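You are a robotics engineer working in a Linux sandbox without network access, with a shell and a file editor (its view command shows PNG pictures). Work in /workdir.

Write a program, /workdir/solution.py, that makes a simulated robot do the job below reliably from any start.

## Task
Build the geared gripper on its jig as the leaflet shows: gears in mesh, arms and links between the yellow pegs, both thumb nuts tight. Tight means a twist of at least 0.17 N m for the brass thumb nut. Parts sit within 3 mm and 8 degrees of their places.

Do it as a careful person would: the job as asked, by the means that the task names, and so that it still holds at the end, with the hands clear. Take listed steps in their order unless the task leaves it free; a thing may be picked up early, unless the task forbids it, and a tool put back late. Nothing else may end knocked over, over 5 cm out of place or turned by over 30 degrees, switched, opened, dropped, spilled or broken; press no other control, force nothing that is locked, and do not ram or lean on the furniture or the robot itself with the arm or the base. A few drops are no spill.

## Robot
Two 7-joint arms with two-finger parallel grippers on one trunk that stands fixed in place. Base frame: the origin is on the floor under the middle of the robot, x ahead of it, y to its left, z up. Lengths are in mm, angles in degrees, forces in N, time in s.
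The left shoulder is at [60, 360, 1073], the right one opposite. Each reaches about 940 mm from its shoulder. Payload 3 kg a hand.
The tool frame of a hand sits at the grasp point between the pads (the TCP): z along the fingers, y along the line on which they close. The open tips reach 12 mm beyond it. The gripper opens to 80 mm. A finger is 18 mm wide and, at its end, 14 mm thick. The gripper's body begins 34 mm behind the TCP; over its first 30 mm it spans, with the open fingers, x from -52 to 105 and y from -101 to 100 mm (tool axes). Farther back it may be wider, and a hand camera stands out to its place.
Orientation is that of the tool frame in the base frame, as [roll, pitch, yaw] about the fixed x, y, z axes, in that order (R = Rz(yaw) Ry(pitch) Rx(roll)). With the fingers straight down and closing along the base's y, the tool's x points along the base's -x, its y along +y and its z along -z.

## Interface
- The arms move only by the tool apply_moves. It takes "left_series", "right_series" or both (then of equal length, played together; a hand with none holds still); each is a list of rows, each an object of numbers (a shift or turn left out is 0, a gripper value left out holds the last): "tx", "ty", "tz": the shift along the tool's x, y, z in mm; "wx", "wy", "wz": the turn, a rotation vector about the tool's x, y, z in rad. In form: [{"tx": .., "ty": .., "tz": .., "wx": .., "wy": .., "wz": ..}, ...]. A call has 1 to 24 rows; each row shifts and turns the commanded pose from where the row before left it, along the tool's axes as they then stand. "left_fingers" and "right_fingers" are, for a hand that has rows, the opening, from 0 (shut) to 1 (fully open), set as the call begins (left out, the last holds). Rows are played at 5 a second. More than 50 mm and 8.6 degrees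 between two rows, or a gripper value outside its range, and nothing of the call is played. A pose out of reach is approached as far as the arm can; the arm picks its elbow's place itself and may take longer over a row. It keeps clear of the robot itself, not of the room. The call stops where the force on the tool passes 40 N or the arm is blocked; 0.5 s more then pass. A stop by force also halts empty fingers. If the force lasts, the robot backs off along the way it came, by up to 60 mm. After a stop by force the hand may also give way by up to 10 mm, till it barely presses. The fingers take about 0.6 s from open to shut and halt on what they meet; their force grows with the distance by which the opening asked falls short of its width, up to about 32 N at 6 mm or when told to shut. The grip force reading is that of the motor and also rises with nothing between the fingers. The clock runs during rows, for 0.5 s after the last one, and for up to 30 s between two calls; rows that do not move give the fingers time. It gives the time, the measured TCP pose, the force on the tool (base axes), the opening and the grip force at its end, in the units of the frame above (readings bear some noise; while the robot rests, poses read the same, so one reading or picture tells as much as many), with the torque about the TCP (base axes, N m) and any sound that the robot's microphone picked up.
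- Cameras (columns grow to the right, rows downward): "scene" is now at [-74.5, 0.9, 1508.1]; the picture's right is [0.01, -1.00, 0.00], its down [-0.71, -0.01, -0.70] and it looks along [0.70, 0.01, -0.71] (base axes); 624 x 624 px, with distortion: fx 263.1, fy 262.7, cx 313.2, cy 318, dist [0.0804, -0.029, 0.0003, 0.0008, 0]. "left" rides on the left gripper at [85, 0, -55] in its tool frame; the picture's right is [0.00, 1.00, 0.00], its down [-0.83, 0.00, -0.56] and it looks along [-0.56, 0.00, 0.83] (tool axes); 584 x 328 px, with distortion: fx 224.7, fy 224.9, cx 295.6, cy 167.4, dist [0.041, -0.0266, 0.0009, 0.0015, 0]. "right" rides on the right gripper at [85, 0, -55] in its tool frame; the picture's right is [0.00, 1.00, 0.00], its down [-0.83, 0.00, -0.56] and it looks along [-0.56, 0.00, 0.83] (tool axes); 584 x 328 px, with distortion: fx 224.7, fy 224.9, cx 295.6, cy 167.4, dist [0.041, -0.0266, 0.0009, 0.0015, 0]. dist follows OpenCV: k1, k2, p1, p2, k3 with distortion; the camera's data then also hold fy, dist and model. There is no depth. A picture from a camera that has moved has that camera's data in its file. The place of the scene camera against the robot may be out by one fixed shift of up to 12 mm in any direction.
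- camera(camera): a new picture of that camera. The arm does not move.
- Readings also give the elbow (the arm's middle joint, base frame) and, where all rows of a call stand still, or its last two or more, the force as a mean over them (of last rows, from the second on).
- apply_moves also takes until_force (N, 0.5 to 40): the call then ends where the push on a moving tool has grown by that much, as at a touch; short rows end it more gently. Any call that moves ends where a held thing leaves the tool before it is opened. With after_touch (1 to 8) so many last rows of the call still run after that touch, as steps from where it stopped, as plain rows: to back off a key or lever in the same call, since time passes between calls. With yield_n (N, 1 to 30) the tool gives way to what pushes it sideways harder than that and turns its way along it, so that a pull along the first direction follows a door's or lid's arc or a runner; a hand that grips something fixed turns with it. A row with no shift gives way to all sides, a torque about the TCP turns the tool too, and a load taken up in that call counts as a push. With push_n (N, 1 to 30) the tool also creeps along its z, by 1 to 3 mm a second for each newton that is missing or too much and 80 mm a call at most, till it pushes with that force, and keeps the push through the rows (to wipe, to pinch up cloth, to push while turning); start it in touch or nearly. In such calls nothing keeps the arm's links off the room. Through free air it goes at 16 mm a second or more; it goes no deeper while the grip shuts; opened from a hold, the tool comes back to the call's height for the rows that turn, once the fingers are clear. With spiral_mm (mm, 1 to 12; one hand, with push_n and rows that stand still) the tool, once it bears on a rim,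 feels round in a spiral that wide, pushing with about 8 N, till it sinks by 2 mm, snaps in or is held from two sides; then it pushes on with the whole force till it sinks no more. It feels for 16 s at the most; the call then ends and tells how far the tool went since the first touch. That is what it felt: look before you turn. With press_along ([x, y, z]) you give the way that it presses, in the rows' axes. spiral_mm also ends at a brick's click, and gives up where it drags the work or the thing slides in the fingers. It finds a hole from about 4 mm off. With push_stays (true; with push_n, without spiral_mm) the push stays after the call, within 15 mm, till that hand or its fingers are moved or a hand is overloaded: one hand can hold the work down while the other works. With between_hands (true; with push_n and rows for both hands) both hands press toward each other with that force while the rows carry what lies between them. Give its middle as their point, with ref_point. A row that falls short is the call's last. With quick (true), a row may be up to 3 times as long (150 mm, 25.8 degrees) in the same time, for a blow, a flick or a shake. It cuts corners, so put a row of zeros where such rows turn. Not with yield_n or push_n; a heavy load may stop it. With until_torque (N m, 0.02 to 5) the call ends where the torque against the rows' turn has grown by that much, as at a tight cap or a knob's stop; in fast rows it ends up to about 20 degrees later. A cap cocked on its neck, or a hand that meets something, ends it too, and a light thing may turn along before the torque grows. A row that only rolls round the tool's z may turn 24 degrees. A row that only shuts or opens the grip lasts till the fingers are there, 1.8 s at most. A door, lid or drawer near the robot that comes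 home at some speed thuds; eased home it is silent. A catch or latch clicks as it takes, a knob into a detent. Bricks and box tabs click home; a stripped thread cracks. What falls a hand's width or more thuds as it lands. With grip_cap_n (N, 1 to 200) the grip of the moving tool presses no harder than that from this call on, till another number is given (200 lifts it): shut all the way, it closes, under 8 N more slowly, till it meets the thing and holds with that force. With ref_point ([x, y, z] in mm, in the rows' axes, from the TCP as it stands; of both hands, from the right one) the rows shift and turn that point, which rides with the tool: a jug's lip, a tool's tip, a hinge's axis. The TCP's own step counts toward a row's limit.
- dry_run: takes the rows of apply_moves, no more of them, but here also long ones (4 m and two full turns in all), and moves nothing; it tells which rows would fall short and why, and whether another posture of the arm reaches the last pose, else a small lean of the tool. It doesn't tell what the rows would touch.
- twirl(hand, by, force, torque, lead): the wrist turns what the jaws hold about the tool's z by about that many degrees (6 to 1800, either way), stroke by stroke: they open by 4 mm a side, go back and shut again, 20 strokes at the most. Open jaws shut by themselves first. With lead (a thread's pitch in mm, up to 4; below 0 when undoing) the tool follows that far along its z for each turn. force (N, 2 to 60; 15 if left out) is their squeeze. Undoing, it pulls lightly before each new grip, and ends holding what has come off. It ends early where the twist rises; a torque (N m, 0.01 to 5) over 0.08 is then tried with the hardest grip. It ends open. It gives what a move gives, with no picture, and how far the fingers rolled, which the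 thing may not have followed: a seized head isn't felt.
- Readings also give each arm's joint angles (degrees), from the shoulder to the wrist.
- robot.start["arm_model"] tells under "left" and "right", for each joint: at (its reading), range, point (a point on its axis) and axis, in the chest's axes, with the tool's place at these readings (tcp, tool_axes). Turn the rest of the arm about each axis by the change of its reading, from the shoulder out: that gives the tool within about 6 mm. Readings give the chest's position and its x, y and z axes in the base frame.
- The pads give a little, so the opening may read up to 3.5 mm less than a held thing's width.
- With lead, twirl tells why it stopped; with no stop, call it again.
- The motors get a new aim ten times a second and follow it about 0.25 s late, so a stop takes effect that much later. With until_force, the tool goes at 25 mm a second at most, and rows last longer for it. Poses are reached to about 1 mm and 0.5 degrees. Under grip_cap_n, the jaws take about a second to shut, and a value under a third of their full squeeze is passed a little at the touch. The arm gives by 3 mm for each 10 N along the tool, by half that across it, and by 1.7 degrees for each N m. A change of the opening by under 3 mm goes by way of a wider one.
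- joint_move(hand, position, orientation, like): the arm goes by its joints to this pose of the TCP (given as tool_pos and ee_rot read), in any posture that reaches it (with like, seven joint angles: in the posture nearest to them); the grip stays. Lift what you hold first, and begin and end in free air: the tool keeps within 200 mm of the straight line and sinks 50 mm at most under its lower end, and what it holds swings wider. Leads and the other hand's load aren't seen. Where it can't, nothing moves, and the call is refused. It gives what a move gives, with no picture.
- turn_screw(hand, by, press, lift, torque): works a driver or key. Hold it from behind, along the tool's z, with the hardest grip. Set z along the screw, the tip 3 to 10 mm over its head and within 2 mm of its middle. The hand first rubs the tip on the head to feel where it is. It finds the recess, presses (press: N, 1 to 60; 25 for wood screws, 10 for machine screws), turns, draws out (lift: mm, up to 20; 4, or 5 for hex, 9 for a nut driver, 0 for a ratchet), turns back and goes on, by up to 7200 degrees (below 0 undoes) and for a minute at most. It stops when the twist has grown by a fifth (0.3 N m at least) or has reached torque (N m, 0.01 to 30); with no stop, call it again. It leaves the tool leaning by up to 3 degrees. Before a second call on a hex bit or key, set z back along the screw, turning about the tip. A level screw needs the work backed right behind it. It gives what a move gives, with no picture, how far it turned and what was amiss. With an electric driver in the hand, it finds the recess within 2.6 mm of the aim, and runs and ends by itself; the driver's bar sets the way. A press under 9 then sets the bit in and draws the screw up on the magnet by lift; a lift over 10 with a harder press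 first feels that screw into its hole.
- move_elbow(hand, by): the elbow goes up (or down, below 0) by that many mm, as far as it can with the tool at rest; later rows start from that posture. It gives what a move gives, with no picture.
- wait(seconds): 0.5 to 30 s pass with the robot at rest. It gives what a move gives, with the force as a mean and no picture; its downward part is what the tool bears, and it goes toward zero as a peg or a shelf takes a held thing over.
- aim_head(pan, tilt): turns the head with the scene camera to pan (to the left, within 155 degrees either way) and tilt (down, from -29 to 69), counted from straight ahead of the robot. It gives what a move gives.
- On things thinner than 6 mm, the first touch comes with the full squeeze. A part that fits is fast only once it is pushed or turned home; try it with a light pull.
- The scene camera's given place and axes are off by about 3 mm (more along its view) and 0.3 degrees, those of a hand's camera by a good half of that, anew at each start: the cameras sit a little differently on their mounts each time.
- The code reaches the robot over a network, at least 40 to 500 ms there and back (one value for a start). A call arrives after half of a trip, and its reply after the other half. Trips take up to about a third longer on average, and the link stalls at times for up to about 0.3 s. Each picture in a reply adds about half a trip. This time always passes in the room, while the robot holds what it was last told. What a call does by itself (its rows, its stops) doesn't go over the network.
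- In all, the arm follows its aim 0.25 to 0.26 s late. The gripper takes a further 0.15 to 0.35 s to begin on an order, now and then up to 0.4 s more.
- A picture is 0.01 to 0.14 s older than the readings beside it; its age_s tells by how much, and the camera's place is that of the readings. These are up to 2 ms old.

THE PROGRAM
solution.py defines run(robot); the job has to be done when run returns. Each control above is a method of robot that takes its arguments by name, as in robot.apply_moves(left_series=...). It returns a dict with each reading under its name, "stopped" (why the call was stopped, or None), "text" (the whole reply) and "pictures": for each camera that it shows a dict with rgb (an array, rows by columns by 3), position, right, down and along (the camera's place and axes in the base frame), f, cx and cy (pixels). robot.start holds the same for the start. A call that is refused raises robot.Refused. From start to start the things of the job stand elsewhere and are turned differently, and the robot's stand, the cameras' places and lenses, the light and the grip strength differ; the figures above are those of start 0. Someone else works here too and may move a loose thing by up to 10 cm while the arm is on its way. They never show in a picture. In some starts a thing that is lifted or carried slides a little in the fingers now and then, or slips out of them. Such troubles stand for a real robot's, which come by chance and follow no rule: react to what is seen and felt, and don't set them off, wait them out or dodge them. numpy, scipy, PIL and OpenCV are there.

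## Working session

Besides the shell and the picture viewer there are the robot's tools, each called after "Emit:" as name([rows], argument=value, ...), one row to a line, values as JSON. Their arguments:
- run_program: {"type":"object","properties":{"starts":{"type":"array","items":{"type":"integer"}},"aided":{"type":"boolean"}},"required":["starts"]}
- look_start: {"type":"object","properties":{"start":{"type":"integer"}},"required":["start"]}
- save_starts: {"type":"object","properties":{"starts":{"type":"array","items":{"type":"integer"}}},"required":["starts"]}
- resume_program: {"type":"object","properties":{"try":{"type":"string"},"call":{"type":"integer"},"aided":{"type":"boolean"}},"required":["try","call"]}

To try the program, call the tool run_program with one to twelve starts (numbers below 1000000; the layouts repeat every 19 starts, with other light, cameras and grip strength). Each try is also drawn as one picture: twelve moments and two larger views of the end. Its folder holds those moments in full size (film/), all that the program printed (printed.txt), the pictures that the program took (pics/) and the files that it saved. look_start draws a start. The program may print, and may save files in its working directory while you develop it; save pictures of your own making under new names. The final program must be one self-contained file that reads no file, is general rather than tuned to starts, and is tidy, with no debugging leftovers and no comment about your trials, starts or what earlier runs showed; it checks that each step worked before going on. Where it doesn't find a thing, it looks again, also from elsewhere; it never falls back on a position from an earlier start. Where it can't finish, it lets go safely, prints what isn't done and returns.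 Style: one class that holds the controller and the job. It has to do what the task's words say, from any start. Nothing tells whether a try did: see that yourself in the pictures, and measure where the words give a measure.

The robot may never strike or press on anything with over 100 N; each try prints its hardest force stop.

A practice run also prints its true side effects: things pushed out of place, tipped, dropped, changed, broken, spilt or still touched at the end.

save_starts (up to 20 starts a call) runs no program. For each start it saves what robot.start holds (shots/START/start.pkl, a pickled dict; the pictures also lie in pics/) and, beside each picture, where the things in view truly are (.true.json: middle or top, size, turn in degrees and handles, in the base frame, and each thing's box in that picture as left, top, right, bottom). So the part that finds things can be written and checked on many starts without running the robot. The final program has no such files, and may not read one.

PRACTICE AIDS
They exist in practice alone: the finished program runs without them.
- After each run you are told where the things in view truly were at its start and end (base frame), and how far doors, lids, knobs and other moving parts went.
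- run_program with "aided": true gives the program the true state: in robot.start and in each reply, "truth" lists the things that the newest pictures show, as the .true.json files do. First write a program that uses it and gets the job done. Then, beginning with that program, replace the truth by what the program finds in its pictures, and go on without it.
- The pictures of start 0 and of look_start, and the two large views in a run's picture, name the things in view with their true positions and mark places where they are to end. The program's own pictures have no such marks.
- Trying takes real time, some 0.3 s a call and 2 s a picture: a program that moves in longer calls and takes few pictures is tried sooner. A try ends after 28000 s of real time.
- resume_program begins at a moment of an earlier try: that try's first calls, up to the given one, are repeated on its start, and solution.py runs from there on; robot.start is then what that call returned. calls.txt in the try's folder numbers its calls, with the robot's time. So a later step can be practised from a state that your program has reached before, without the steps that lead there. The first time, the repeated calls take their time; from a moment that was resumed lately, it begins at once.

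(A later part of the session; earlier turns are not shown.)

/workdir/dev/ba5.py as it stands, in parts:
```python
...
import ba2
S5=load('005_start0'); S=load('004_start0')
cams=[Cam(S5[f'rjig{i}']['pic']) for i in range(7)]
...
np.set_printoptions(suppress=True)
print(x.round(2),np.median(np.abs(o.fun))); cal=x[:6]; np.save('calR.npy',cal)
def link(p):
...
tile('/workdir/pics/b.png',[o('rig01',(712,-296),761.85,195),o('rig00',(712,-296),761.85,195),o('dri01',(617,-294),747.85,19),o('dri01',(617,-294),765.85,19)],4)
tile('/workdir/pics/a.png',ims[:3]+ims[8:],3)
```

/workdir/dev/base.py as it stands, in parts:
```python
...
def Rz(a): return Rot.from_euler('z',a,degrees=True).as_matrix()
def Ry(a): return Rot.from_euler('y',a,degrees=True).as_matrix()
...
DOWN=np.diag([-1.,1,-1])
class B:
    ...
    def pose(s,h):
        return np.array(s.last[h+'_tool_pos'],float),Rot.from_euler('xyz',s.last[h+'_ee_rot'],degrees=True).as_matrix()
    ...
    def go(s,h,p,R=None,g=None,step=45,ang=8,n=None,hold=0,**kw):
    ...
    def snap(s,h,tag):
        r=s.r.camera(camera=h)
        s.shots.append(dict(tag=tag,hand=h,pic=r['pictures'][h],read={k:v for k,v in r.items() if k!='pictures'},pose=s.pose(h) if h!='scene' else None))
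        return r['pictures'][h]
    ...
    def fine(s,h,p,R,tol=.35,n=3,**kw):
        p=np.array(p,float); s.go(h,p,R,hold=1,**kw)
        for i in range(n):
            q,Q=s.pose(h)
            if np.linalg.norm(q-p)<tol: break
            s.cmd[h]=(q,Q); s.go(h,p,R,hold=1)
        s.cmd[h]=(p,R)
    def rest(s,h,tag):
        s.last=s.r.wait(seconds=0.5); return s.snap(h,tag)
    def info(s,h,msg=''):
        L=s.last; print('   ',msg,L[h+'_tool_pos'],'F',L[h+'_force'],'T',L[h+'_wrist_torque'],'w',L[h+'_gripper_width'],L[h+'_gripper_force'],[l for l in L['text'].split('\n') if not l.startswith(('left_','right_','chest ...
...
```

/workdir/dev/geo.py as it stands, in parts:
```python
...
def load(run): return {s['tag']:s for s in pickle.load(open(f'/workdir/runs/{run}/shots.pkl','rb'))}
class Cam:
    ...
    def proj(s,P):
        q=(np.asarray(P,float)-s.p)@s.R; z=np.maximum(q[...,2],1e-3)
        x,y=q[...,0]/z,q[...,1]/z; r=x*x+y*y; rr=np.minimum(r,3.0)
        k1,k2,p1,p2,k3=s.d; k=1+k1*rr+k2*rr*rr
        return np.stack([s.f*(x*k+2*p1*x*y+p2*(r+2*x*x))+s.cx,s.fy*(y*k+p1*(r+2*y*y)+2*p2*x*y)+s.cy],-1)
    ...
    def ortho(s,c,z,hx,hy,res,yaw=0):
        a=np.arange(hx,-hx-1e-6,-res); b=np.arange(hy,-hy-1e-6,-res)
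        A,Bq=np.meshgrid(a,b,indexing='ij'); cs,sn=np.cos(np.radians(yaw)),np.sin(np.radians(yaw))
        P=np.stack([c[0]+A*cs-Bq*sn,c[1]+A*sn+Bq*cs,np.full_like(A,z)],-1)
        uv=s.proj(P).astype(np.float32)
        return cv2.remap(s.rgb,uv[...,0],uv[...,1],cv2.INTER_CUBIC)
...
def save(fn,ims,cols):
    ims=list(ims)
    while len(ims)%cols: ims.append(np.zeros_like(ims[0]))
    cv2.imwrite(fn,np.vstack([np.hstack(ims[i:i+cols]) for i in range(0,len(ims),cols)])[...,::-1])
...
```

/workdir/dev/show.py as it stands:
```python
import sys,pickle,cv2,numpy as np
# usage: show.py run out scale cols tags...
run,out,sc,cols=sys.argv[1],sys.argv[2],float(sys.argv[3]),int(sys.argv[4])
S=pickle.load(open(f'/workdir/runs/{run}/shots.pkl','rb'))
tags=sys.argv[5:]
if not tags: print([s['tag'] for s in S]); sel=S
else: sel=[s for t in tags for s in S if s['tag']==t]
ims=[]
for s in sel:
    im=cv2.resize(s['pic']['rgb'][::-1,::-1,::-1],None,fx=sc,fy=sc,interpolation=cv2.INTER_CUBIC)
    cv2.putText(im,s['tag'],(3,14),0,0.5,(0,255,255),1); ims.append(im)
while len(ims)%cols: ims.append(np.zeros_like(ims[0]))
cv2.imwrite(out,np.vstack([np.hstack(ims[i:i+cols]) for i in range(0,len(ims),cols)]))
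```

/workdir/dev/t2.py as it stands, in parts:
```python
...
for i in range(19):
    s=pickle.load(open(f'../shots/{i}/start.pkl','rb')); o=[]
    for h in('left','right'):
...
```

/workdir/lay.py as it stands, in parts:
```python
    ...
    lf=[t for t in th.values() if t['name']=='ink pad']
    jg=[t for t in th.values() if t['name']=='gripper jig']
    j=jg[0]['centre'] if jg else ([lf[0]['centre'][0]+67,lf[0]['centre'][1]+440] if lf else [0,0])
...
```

View /workdir/pics/b.png

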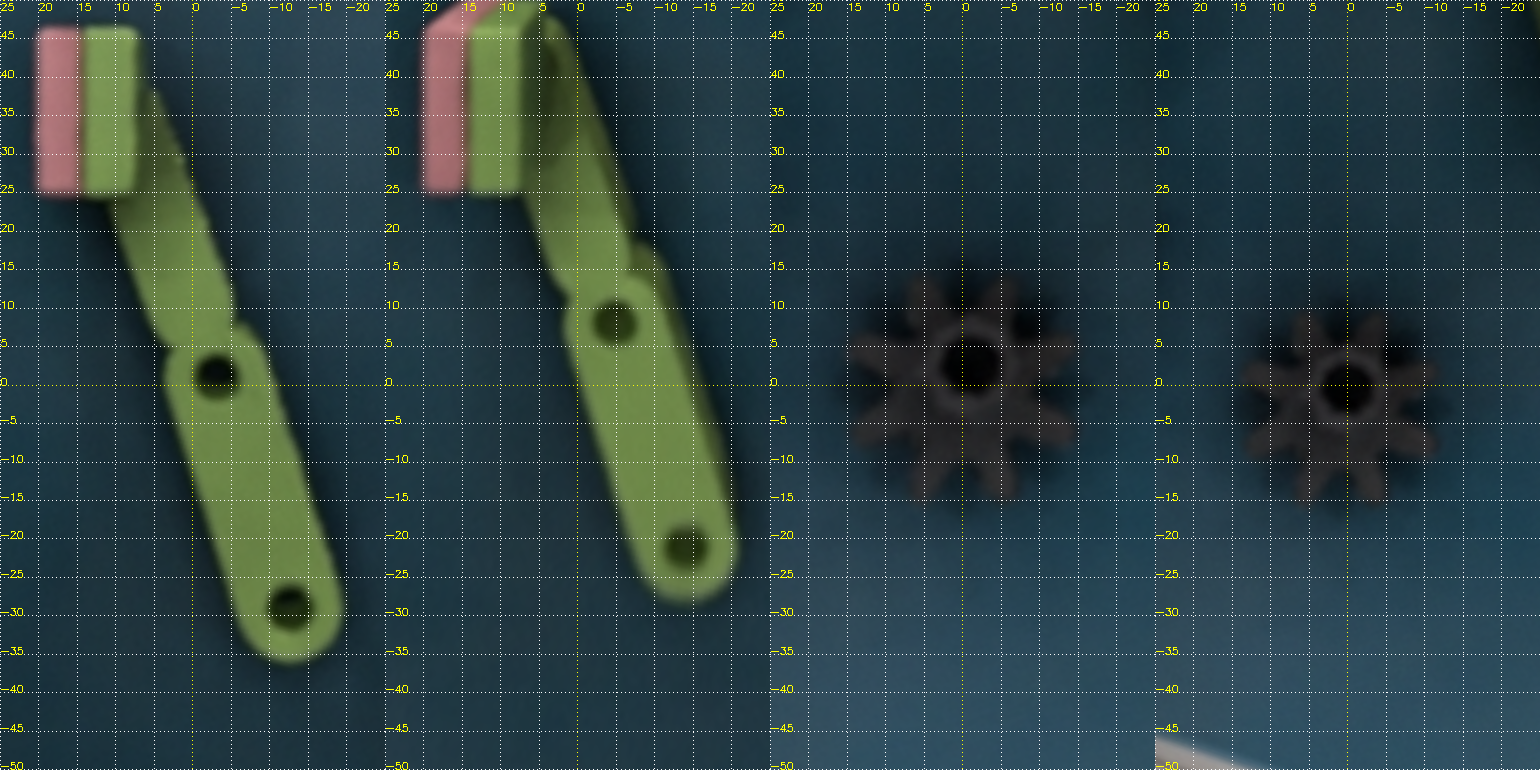

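```bash
cd /workdir/dev; python3 - <<'E'
from geo import *
def st(i,h): return Cam(pickle.load(open(f'../shots/{i}/start.pkl','rb'))['pictures'][h])
def g(im,hx,hy,res,c):
    im=im.copy()
    for a in range(-200,301,50):
        r=int((hx+c[0]-a)/res)
        if 0<=r<im.shape[0]: im[r,::4]=(255,255,0); cv2.putText(im,str(a),(0,r),0,.4,(255,255,0),1)
    for b in range(-700,701,50):
        r=int((hy+c[1]-b)/res)
        if 0<=r<im.shape[1]: im[::4,r]=(255,255,0); cv2.putText(im,str(b),(r,12),0,.4,(255,255,0),1)
    return im
ims=[]
for cam,J,c,z in [(st(1,'right'),(667,40),(50,-250),740),(st(1,'right'),(667,40),(50,-250),800),(st(5,'left'),(667,-10),(50,250),740),(st(5,'left'),(667,-10),(50,250),790)]:
    ims.append(g(cam.ortho((J[0]+c[0],J[1]+c[1]),z,230,250,.7),230,250,.7,c))
save('/workdir/pics/a.png',ims,2)
E
```

```text
(no output)
```

View /workdir/pics/a.png

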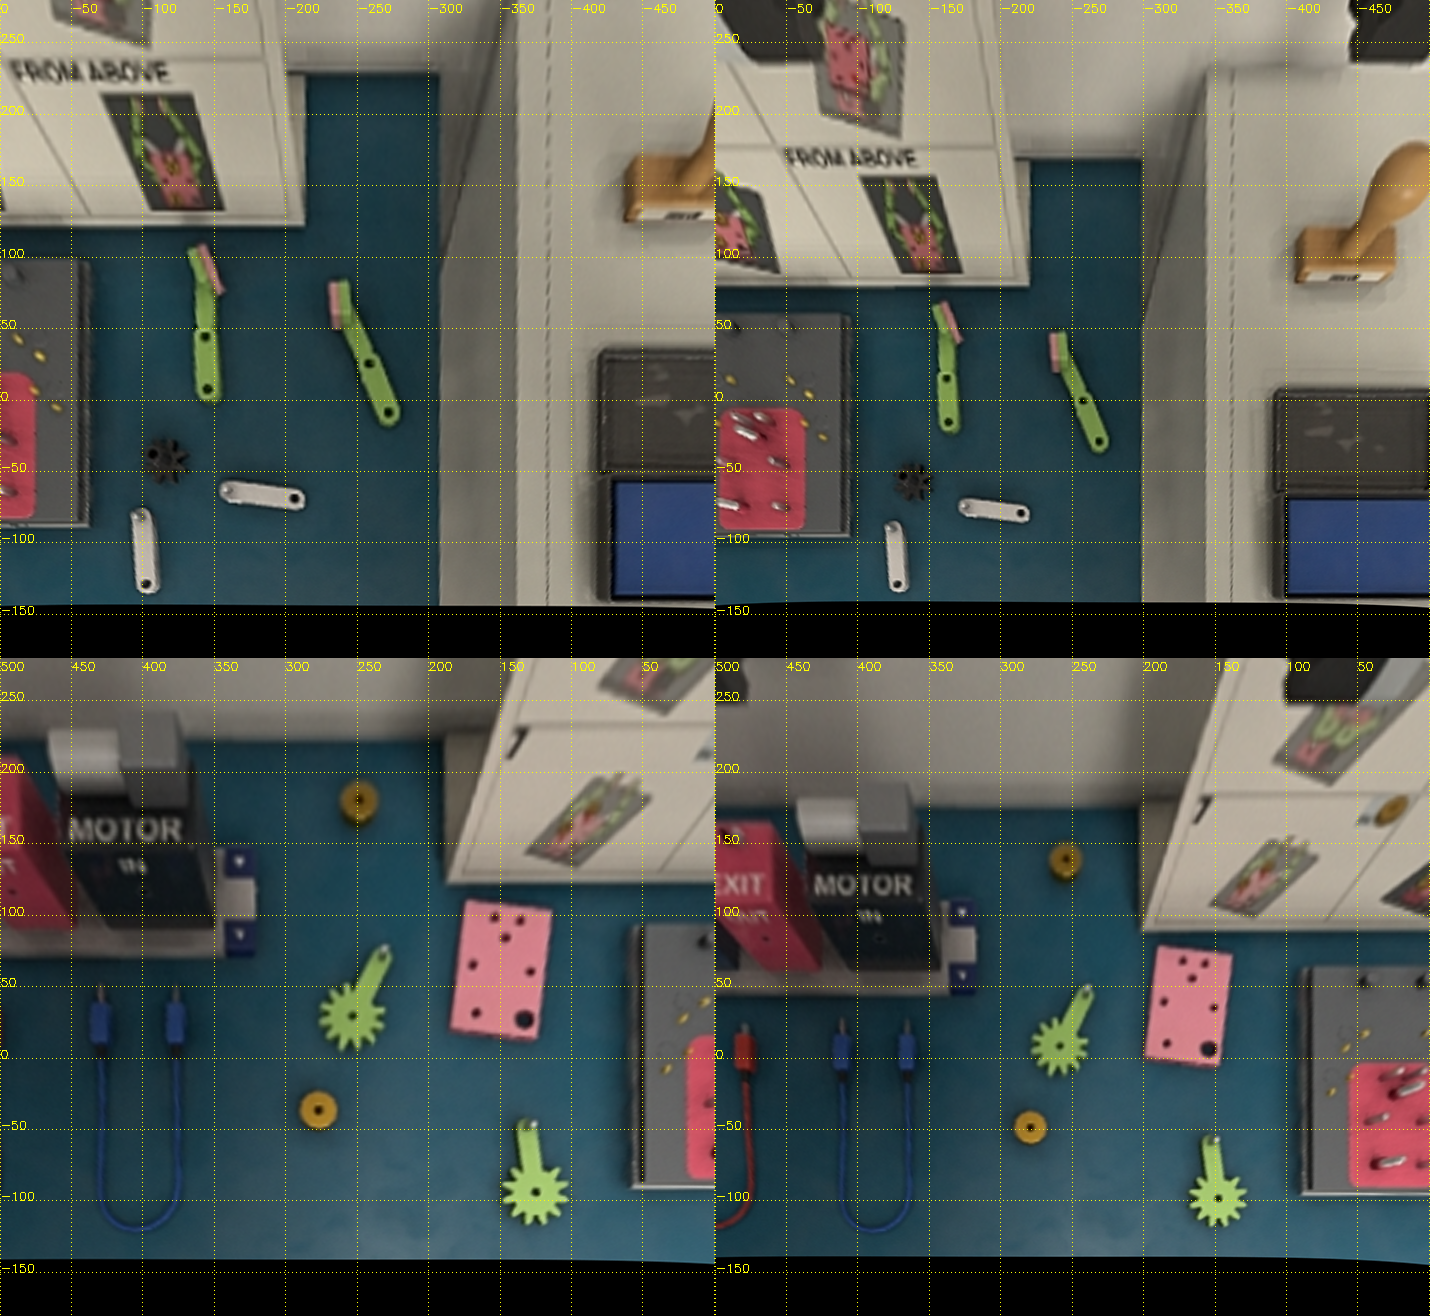

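```bash
cd /workdir/dev; python3 - <<'E'
import json
for i in range(19):
    th={}
    for c in ['scene','left','right']:
        for t in json.load(open(f'../shots/{i}/pics/000_{c}.true.json'))['things']: th[t['name']]=t
    J=[th['ink pad']['centre'][0]+67,th['ink pad']['centre'][1]+440]
    print(i,J,[(n[:12],th[n]['centre'][0]-J[0],th[n]['centre'][1]-J[1],th[n]['yaw']) for n in('gripper leaflet','gripper jig') if n in th])
from geo import *
S=load('004_start0'); cal=np.load('calR.npy'); ims=[]
for t,x0 in (('hand0',1),('hand1',0),('hand2',0)):
    c=Cam(S[t]['pic'],cal); a,z=np.meshgrid(np.arange(-130,130,.5),np.arange(260,-20,-.5))
    yy=350-(22 if t!='hand0' else 0)
    P=np.stack([550+a,yy+0*a,950+z],-1); uv=c.proj(P).astype(np.float32); im=cv2.remap(c.rgb,uv[...,0],uv[...,1],cv2.INTER_CUBIC)
    im=np.clip(im*1.5,0,255).astype(np.uint8)
    for v in range(-120,121,20): im[::4,(v+130)*2]=(255,255,0); cv2.putText(im,str(v),((v+130)*2,12),0,.35,(255,0,0),1)
    for v in range(0,260,20): im[(260-v)*2,::4]=(255,255,0); cv2.putText(im,str(v),(0,(260-v)*2),0,.35,(255,0,0),1)
    ims.append(im)
save('/workdir/pics/a.png',ims,3)
E
```

```text
0 [717.0, -60.0] [('gripper leaf', 171.0, 0.0, -90.0), ('gripper jig', 0.0, 0.0, -90.0)]
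1 [667.0, 40.0] [('gripper leaf', 171.0, 0.0, -90.0), ('gripper jig', 0.0, 0.0, -90.0)]
2 [667.0, 40.0] [('gripper leaf', 171.0, 0.0, -90.0)]
3 [717.0, -60.0] [('gripper jig', 0.0, 0.0, -90.0)]
4 [767.0, 90.0] [('gripper leaf', 171.0, 0.0, -90.0), ('gripper jig', 0.0, 0.0, -90.0)]
5 [667.0, -10.0] []
6 [667.0, -10.0] [('gripper jig', 0.0, 0.0, -90.0)]
7 [717.0, -10.0] [('gripper jig', 0.0, 0.0, -90.0)]
8 [667.0, -10.0] [('gripper leaf', 175.0, 19.0, -91.0), ('gripper jig', 0.0, 0.0, -90.0)]
9 [667.0, 40.0] [('gripper jig', 0.0, 0.0, -90.0)]
10 [717.0, -60.0] [('gripper jig', 0.0, 0.0, -90.0)]
11 [717.0, -10.0] [('gripper leaf', 171.0, 0.0, -90.0)]
12 [667.0, -10.0] [('gripper jig', 0.0, 0.0, -90.0)]
13 [717.0, -60.0] [('gripper jig', 0.0, 0.0, -90.0)]
14 [667.0, -60.0] [('gripper jig', 0.0, 0.0, -90.0)]
15 [667.0, -10.0] [('gripper jig', 0.0, 0.0, -90.0)]
16 [667.0, -60.0] [('gripper leaf', 177.0, 7.0, -90.0), ('gripper jig', 0.0, 0.0, -90.0)]
17 [667.0, -60.0] [('gripper leaf', 171.0, 0.0, -90.0), ('gripper jig', 0.0, 0.0, -90.0)]
18 [667.0, -10.0] [('gripper leaf', 171.0, 0.0, -90.0)]
```

View /workdir/pics/a.png

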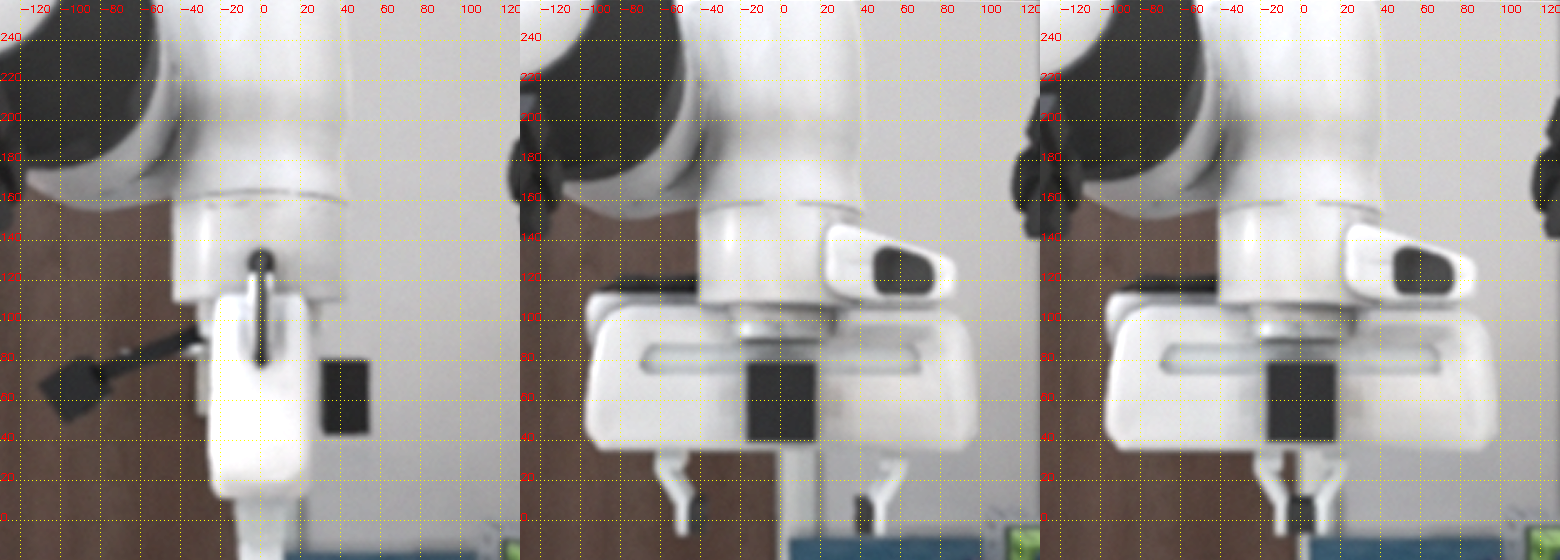

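```bash
cd /workdir; cat dev/base.py > solution.py; cat >> solution.py <<'E'
def d2(a): return np.array([np.cos(np.radians(a)),np.sin(np.radians(a))])
def run(robot):
    b=B(robot)
    O=np.array([682,-60.]); Z=757.8
    b.go('right',[500,-450,1000])
    h='left'; rng=np.random.default_rng(0)
    def err():
        q,Q=b.pose(h); return np.round(q-b.cmd[h][0],1),np.round(np.degrees(Rot.from_matrix(Q@b.cmd[h][1].T).as_rotvec()),1)
    for i in range(5):
        b.go(h,[620+rng.uniform(-40,40),200+rng.uniform(-40,40),860],Rz(rng.uniform(-120,60))@Ry(rng.uniform(-10,10))@DOWN)
        b.go(h,[690,-40,840],Rz(20)@DOWN); o=[err()]
        for k in range(2): b.last=robot.wait(seconds=.5); o.append(err())
        print('SETTLE',*[f'{a}{c}' for a,c in o])
        for z in (830,822,818,816): b.go(h,[690,-40,z],n=3); print('DESC',*err())
    # cover
    c=np.array([772.7,65.6]); R=Rz(1.7)@DOWN; g=c-10*d2(1.7)
    b.go(h,[*g,830],R,g=68/80); b.fine(h,[*g,780],R); b.rest(h,'Cpre'); b.go(h,[*g,754],R,n=8,hold=1); b.info(h)
    b.go(h,b.cmd[h][0],R,g=0,hold=5); b.info(h,'grip'); b.snap(h,'Cgrip')
    b.go(h,[*g,815],R); R=DOWN; t=O+[-10,0]
    b.go(h,[*t,815],R); z=Z+14
    b.fine(h,[*t,z+29],R); b.rest(h,'Chover')
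    for dz in (26,24,20,16,12,10,9,8,7):
        b.go(h,[*t,z+dz],R,n=4); b.info(h,f'dz {dz}')
        if b.last[h+'_force'][2]>4: break
    b.go(h,b.cmd[h][0],R,g=68/80,hold=4); b.go(h,[*t,825],R); b.rest(h,'Cafter')
    for tag,g,t in (('N',(752.5,197.4),O+[20.8,0]),):
        R=DOWN
        b.go(h,[*g,830],R,g=38/80); b.fine(h,[*g,785],R); b.rest(h,tag+'pre'); b.go(h,[*g,759],R,n=8,hold=1); b.info(h)
        b.go(h,b.cmd[h][0],R,g=0,hold=5); b.info(h,'grip'); b.snap(h,tag+'grip')
        b.go(h,[*g,815],R); b.go(h,[*t,815],R); z=Z+19
        b.fine(h,[*t,z+29],R); b.rest(h,tag+'hover')
        for dz in (27,26,25,24,23,22,21,20):
            b.go(h,[*t,z+dz],R,n=3,hold=2); b.info(h,f'dz {dz}')
            if b.last[h+'_force'][2]>3: break
        b.snap(h,tag+'on')
        for k in range(8):
            b.last=robot.twirl(hand=h,by=720,lead=1.0,torque=0.25); b.info(h,f'twirl t={b.last["time_s"]} {b.last[h+"_ee_rot"]}'); b.snap(h,tag+f'tw{k}')
            print('TRUTH',[t for t in robot.camera(camera=h)['truth'] if 'nut' in t['name']])
            if 'twist' in b.last['text']: break
        b.cmd[h]=b.pose(h); b.go(h,b.cmd[h][0]+[0,0,40]); b.rest(h,tag+'after')
    b.save()
E
```

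```text
(no output)
```

Emit:
run_program(starts=[0], aided=true)

```text
start 0: the program ran to its end; ended at 183 s after 123 calls; force stops 0; side effects: none; picture: runs/006_start0/film.png
truly, at the start (base frame, mm): gear arm middle [641.0, 86.0, 750.0], turned 166.0 degrees; straight link middle [609.0, -183.0, 750.0], turned -20.0 degrees; left jaw middle [750.0, -207.0, 751.0], turned -81.0 degrees; gear arm middle [631.0, 201.0, 750.0], turned -16.0 degrees; straight link middle [609.0, -244.0, 750.0], turned -12.0 degrees; right jaw middle [712.0, -296.0, 751.0], turned 105.0 degrees; drive pinion middle [617.0, -294.0, 753.0], turned 19.0 degrees; cover plate middle [771.0, 66.0, 744.0], turned -88.0 degrees; brass thumb nut middle [752.0, 198.0, 747.0], turned -175.0 degrees; brass thumb nut middle [789.0, 147.0, 747.0], turned 169.0 degrees; gripper jig middle [717.0, -60.0, 762.0], turned -90.0 degrees; ink pad middle [650.0, -500.0, 808.0], turned -90.0 degrees; blue lead middle [653.0, 345.0, 743.0]; gripper leaflet middle [888.0, -60.0, 889.0], turned -90.0 degrees; blue plug middle [742.0, 319.0, 746.0], turned -90.0 degrees; blue plug middle [742.0, 371.0, 746.0], turned -90.0 degrees
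truly, at the end (base frame, mm): gear arm middle [641.0, 86.0, 750.0], turned 166.0 degrees; straight link middle [609.0, -183.0, 750.0], turned -20.0 degrees; left jaw middle [750.0, -207.0, 751.0], turned -81.0 degrees; gear arm middle [631.0, 201.0, 750.0], turned -16.0 degrees; straight link middle [609.0, -244.0, 750.0], turned -12.0 degrees; right jaw middle [712.0, -296.0, 751.0], turned 105.0 degrees; drive pinion middle [617.0, -294.0, 753.0], turned 19.0 degrees; cover plate middle [681.0, -59.0, 770.0], turned -90.0 degrees; brass thumb nut middle [834.0, 214.0, 747.0], turned 173.0 degrees; brass thumb nut middle [789.0, 147.0, 747.0], turned 169.0 degrees; gripper jig middle [717.0, -60.0, 762.0], turned -90.0 degrees; gripper leaflet middle [888.0, -60.0, 889.0], turned -90.0 degrees; ink pad middle [650.0, -500.0, 808.0], turned -90.0 degrees; test card middle [630.0, -670.0, 800.0], turned -85.0 degrees; rubber stamp middle [810.0, -490.0, 839.0], turned -90.0 degrees; blue plug middle [742.0, 319.0, 746.0], turned -90.0 degrees
24.3 ['fingers rolled: 0.0', 'strokes: 0', 'stopped: the jaws are shut, and hold nothing']
TRUTH [{'name': 'brass thumb nut', 'centre': [834.0, 214.0, 747.0], 'size': [25.0, 25.0, 15.0], 'yaw': 173.0, 'tilt': 0, 'foot_top_z': [740.0, 755.0]}, {'name': 'brass thumb nut', 'centre': [789.0, 147.0, 747.0], 'size': [25.0, 25.0, 15.0], 'yaw': 169.0, 'tilt': 0, 'foot_top_z': [740.0, 755.0]}]
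    twirl t=168.1 [-179.9, -0.2, -180.0] [703.0, -60.2, 797.6] F [0.2, 0.0, 0.5] T [0.0, -0.01, 0.01] w 0.1 24.0 ['fingers rolled: 0.0', 'strokes: 0', 'stopped: the jaws are shut, and hold nothing']
TRUTH [{'name': 'brass thumb nut', 'centre': [834.0, 214.0, 747.0], 'size': [25.0, 25.0, 15.0], 'yaw': 173.0, 'tilt': 0, 'foot_top_z': [740.0, 755.0]}, {'name': 'brass thumb nut', 'centre': [789.0, 147.0, 747.0], 'size': [25.0, 25.0, 15.0], 'yaw': 169.0, 'tilt': 0, 'foot_top_z': [740.0, 755.0]}]
    twirl t=171.6 [-179.9, -0.2, -180.0] [703.0, -60.2, 797.6] F [0.0, 0.5, 0.3] T [0.0, -0.01, 0.02] w 0.1 24.2 ['fingers rolled: 0.0', 'strokes: 0', 'stopped: the jaws are shut, and hold nothing']
TRUTH [{'name': 'brass thumb nut', 'centre': [834.0, 214.0, 747.0], 'size': [25.0, 25.0, 15.0], 'yaw': 173.0, 'tilt': 0, 'foot_top_z': [740.0, 755.0]}, {'name': 'brass thumb nut', 'centre': [789.0, 147.0, 747.0], 'size': [25.0, 25.0, 15.0], 'yaw': 169.0, 'tilt': 0, 'foot_top_z': [740.0, 755.0]}]
    twirl t=175.0 [-179.9, -0.2, -180.0] [703.0, -60.2, 797.6] F [0.6, -0.3, -1.3] T [-0.03, -0.02, -0.02] w 0.1 24.2 ['fingers rolled: 0.0', 'strokes: 0', 'stopped: the jaws are shut, and hold nothing']
TRUTH [{'name': 'brass thumb nut', 'centre': [834.0, 214.0, 747.0], 'size': [25.0, 25.0, 15.0], 'yaw': 173.0, 'tilt': 0, 'foot_top_z': [740.0, 755.0]}, {'name': 'brass thumb nut', 'centre': [789.0, 147.0, 747.0], 'size': [25.0, 25.0, 15.0], 'yaw': 169.0, 'tilt': 0, 'foot_top_z': [740.0, 755.0]}]
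    twirl t=178.5 [-179.9, -0.2, -180.0] [703.0, -60.2, 797.6] F [0.3, 0.0, -0.3] T [0.0, -0.02, 0.02] w 0.1 24.4 ['fingers rolled: 0.0', 'strokes: 0', 'stopped: the jaws are shut, and hold nothing']
TRUTH [{'name': 'brass thumb nut', 'centre': [834.0, 214.0, 747.0], 'size': [25.0, 25.0, 15.0], 'yaw': 173.0, 'tilt': 0, 'foot_top_z': [740.0, 755.0]}, {'name': 'brass thumb nut', 'centre': [789.0, 147.0, 747.0], 'size': [25.0, 25.0, 15.0], 'yaw': 169.0, 'tilt': 0, 'foot_top_z': [740.0, 755.0]}]
left go [703.  -60.2 837.6] -> [702.  -59.9 837.7] err [-1.   0.3  0.1] [0. 0. 0.] None F [-1.1, 0.5, -0.2] w 0.1 t 180.8
```

```bash
cd /workdir; grep -v ' go ' runs/006_start0/printed.txt | cut -c1-700; python3 dev/show.py 006_start0 pics/a.png 1.3 2 Cgrip Chover Cafter Nhover Non Nafter
```

```text
SETTLE [-0.3 -0.1  0.1][0.2 0.2 0.2] [-0.3  0.   0. ][ 0.1  0.1 -0. ] [-0.3  0.  -0.1][ 0.1  0.1 -0. ]
DESC [-0.4 -0.1 -0.1] [ 0.1  0.1 -0. ]
DESC [-0.2 -0.1 -0.5] [ 0.1  0.1 -0. ]
DESC [-0.7 -0.2 -0.1] [ 0.1  0.1 -0. ]
DESC [-0.7 -0.3 -0.2] [ 0.1  0.1 -0. ]
SETTLE [-0.2  0.6  0. ][ 0.5 -0.1  0.3] [-0.5  0.4 -0.1][ 0.3 -0.2  0. ] [-0.5  0.4 -0.1][ 0.3 -0.2  0. ]
DESC [-0.1  0.5  0. ] [ 0.3 -0.2  0. ]
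DESC [ 0.   0.7 -0.1] [ 0.3 -0.2  0. ]
DESC [0.  0.6 0.1] [ 0.3 -0.2  0. ]
DESC [-0.2 -0.4 -0.1] [ 0.3 -0.2  0. ]
SETTLE [ 0.2 -0.8  0. ][0.4 0.1 0.1] [-0.5 -0.7  0. ][0.1 0.  0. ] [-0.5 -0.7  0. ][0.1 0.  0. ]
DESC [-0.6 -0.2  0.3] [0.1 0.  0. ]
DESC [-0.3 -0.1 -0.2] [0.1 0.  0. ]
DESC [-0.6  0.7 -0.2] [0.1 0.  0.1]
DESC [-0.6  0.2 -0.4] [0.1 0.  0. ]
SETTLE [-1.6 -1.2  0.2][0.2 0.3 0.2] [-1.7 -1.1 -0.1][-0.1  0.2  0.1] [-1.8 -1.  -0.2][-0.1  0.2  0.1]
DESC [-0.7 -0.1  0.3] [-0.1  0.2  0.1]
DESC [-1.  -0.1 -0.5] [-0.1  0.2  0.1]
DESC [-0.6 -0.2 -0.7] [-0.1  0.2  0.1]
DESC [-0.7 -0.3 -0.7] [-0.1  0.2  0.1]
SETTLE [-0.5 -0.8  0.4][ 0.2 -0.   0.2] [-0.4 -0.8  0.5][ 0.1 -0.1  0. ] [-0.4 -0.8  0.4][ 0.1 -0.1  0. ]
DESC [-0.5  0.4  0. ] [ 0.1 -0.1  0. ]
DESC [-0.5  0.2 -0.7] [ 0.1 -0.1  0. ]
DESC [-0.5  0.  -0.4] [ 0.1 -0.1  0. ]
DESC [-0.8  0.  -0.5] [ 0.1 -0.1  0. ]
     [763.0, 65.2, 753.4] F [0.0, -0.4, -0.3] T [0.0, 0.03, 0.03] w 68.0 0.1 []
    grip [763.1, 65.3, 753.6] F [-1.0, 1.3, 0.6] T [0.0, 0.03, 0.06] w 58.1 32.4 []
    dz 26 [671.9, -59.7, 797.5] F [0.1, 0.7, -0.3] T [0.0, -0.03, 0.01] w 58.1 32.0 []
    dz 24 [671.8, -59.7, 794.9] F [-0.1, 0.0, 0.0] T [-0.01, -0.01, 0.0] w 58.1 31.9 []
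    dz 20 [671.8, -59.6, 790.8] F [0.8, 0.0, -0.1] T [-0.02, -0.01, -0.01] w 58.1 31.9 []
    dz 16 [672.1, -59.6, 787.1] F [-0.6, 0.2, -0.2] T [-0.03, -0.01, 0.0] w 58.1 32.2 []
    dz 12 [672.1, -59.9, 783.7] F [-0.6, 0.1, -1.5] T [-0.02, 0.01, 0.01] w 58.1 32.0 []
    dz 10 [672.1, -59.8, 781.3] F [-0.9, -0.4, -0.1] T [-0.01, 0.05, 0.01] w 58.1 32.0 []
    dz 9 [672.2, -59.1, 780.4] F [0.6, -0.7, 0.4] T [0.0, 0.01, -0.02] w 58.1 32.0 []
    dz 8 [672.3, -59.1, 780.3] F [-1.2, 0.3, 1.8] T [0.04, 0.06, 0.03] w 58.1 32.1 []
    dz 7 [672.2, -59.1, 780.3] F [1.1, -0.2, 2.4] T [0.04, 0.04, -0.02] w 58.1 32.3 []
     [752.9, 198.0, 758.0] F [0.3, 0.0, 0.4] T [0.01, 0.0, -0.03] w 38.2 0.0 []
    grip [752.8, 198.0, 757.9] F [-0.4, -0.8, 0.2] T [0.0, 0.0, -0.03] w 0.1 24.7 []
    dz 27 [703.0, -60.3, 803.6] F [-0.4, -0.3, -0.4] T [0.01, 0.03, 0.03] w 0.1 24.0 []
    dz 26 [703.0, -60.4, 802.4] F [1.0, -1.0, 0.4] T [-0.02, 0.01, -0.02] w 0.1 23.8 []
    dz 25 [703.0, -60.4, 802.4] F [0.3, -0.2, -0.4] T [0.0, 0.05, 0.03] w 0.1 23.9 []
    dz 24 [702.9, -60.1, 801.6] F [0.1, 0.2, 0.1] T [0.02, 0.03, -0.02] w 0.1 24.2 []
    dz 23 [702.9, -60.2, 800.7] F [-0.2, -0.5, 0.8] T [-0.01, 0.01, -0.01] w 0.1 24.7 []
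    dz 22 [703.1, -60.3, 799.6] F [-0.1, -0.5, 0.5] T [-0.01, 0.03, 0.02] w 0.1 24.7 []
    dz 21 [703.0, -60.2, 798.6] F [0.1, -0.2, -0.5] T [-0.01, -0.01, 0.03] w 0.1 24.2 []
    dz 20 [703.0, -60.2, 797.7] F [0.6, 0.0, 0.0] T [0.0, 0.04, -0.01] w 0.1 24.2 []
    twirl t=154.4 [-179.9, -0.2, -180.0] [703.0, -60.2, 797.6] F [-0.1, -0.2, -0.6] T [0.02, 0.04, 0.03] w 0.1 24.4 ['fingers rolled: 0.0', 'strokes: 0', 'stopped: the jaws are shut, and hold nothing']
TRUTH [{'name': 'brass thumb nut', 'centre': [834.0, 214.0, 747.0], 'size': [25.0, 25.0, 15.0], 'yaw': 173.0, 'tilt': 0, 'foot_top_z': [740.0, 755.0]}, {'name': 'brass thumb nut', 'centre': [789.0, 147.0, 747.0], 'size': [25.0, 25.0, 15.0], 'yaw': 169.0, 'tilt': 0, 'foot_top_z': [740.0, 755.0]}]
    twirl t=157.8 [-179.9, -0.2, -180.0] [703.0, -60.2, 797.6] F [0.9, -0.4, 0.3] T [0.02, 0.0, -0.02] w 0.1 23.8 ['fingers rolled: 0.0', 'strokes: 0', 'stopped: the jaws are shut, and hold nothing']
TRUTH [{'name': 'brass thumb nut', 'centre': [834.0, 214.0, 747.0], 'size': [25.0, 25.0, 15.0], 'yaw': 173.0, 'tilt': 0, 'foot_top_z': [740.0, 755.0]}, {'name': 'brass thumb nut', 'centre': [789.0, 147.0, 747.0], 'size': [25.0, 25.0, 15.0], 'yaw': 169.0, 'tilt': 0, 'foot_top_z': [740.0, 755.0]}]
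    twirl t=161.2 [-179.9, -0.2, -180.0] [703.0, -60.2, 797.6] F [-0.5, 0.2, -0.7] T [0.0, 0.0, -0.04] w 0.1 24.6 ['fingers rolled: 0.0', 'strokes: 0', 'stopped: the jaws are shut, and hold nothing']
TRUTH [{'name': 'brass thumb nut', 'centre': [834.0, 214.0, 747.0], 'size': [25.0, 25.0, 15.0], 'yaw': 173.0, 'tilt': 0, 'foot_top_z': [740.0, 755.0]}, {'name': 'brass thumb nut', 'centre': [789.0, 147.0, 747.0], 'size': [25.0, 25.0, 15.0], 'yaw': 169.0, 'tilt': 0, 'foot_top_z': [740.0, 755.0]}]
    twirl t=164.5 [-179.9, -0.2, -180.0] [703.0, -60.2, 797.6] F [-0.7, -0.5, 0.4] T [0.0, 0.03, -0.01] w 0.1 24.3 ['fingers rolled: 0.0', 'strokes: 0', 'stopped: the jaws are shut, and hold nothing']
TRUTH [{'name': 'brass thumb nut', 'centre': [834.0, 214.0, 747.0], 'size': [25.0, 25.0, 15.0], 'yaw': 173.0, 'tilt': 0, 'foot_top_z': [740.0, 755.0]}, {'name': 'brass thumb nut', 'centre': [789.0, 147.0, 747.0], 'size': [25.0, 25.0, 15.0], 'yaw': 169.0, 'tilt': 0, 'foot_top_z': [740.0, 755.0]}]
    twirl t=168.1 [-179.9, -0.2, -180.0] [703.0, -60.2, 797.6] F [0.2, 0.0, 0.5] T [0.0, -0.01, 0.01] w 0.1 24.0 ['fingers rolled: 0.0', 'strokes: 0', 'stopped: the jaws are shut, and hold nothing']
TRUTH [{'name': 'brass thumb nut', 'centre': [834.0, 214.0, 747.0], 'size': [25.0, 25.0, 15.0], 'yaw': 173.0, 'tilt': 0, 'foot_top_z': [740.0, 755.0]}, {'name': 'brass thumb nut', 'centre': [789.0, 147.0, 747.0], 'size': [25.0, 25.0, 15.0], 'yaw': 169.0, 'tilt': 0, 'foot_top_z': [740.0, 755.0]}]
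    twirl t=171.6 [-179.9, -0.2, -180.0] [703.0, -60.2, 797.6] F [0.0, 0.5, 0.3] T [0.0, -0.01, 0.02] w 0.1 24.2 ['fingers rolled: 0.0', 'strokes: 0', 'stopped: the jaws are shut, and hold nothing']
TRUTH [{'name': 'brass thumb nut', 'centre': [834.0, 214.0, 747.0], 'size': [25.0, 25.0, 15.0], 'yaw': 173.0, 'tilt': 0, 'foot_top_z': [740.0, 755.0]}, {'name': 'brass thumb nut', 'centre': [789.0, 147.0, 747.0], 'size': [25.0, 25.0, 15.0], 'yaw': 169.0, 'tilt': 0, 'foot_top_z': [740.0, 755.0]}]
    twirl t=175.0 [-179.9, -0.2, -180.0] [703.0, -60.2, 797.6] F [0.6, -0.3, -1.3] T [-0.03, -0.02, -0.02] w 0.1 24.2 ['fingers rolled: 0.0', 'strokes: 0', 'stopped: the jaws are shut, and hold nothing']
TRUTH [{'name': 'brass thumb nut', 'centre': [834.0, 214.0, 747.0], 'size': [25.0, 25.0, 15.0], 'yaw': 173.0, 'tilt': 0, 'foot_top_z': [740.0, 755.0]}, {'name': 'brass thumb nut', 'centre': [789.0, 147.0, 747.0], 'size': [25.0, 25.0, 15.0], 'yaw': 169.0, 'tilt': 0, 'foot_top_z': [740.0, 755.0]}]
    twirl t=178.5 [-179.9, -0.2, -180.0] [703.0, -60.2, 797.6] F [0.3, 0.0, -0.3] T [0.0, -0.02, 0.02] w 0.1 24.4 ['fingers rolled: 0.0', 'strokes: 0', 'stopped: the jaws are shut, and hold nothing']
TRUTH [{'name': 'brass thumb nut', 'centre': [834.0, 214.0, 747.0], 'size': [25.0, 25.0, 15.0], 'yaw': 173.0, 'tilt': 0, 'foot_top_z': [740.0, 755.0]}, {'name': 'brass thumb nut', 'centre': [789.0, 147.0, 747.0], 'size': [25.0, 25.0, 15.0], 'yaw': 169.0, 'tilt': 0, 'foot_top_z': [740.0, 755.0]}]
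```

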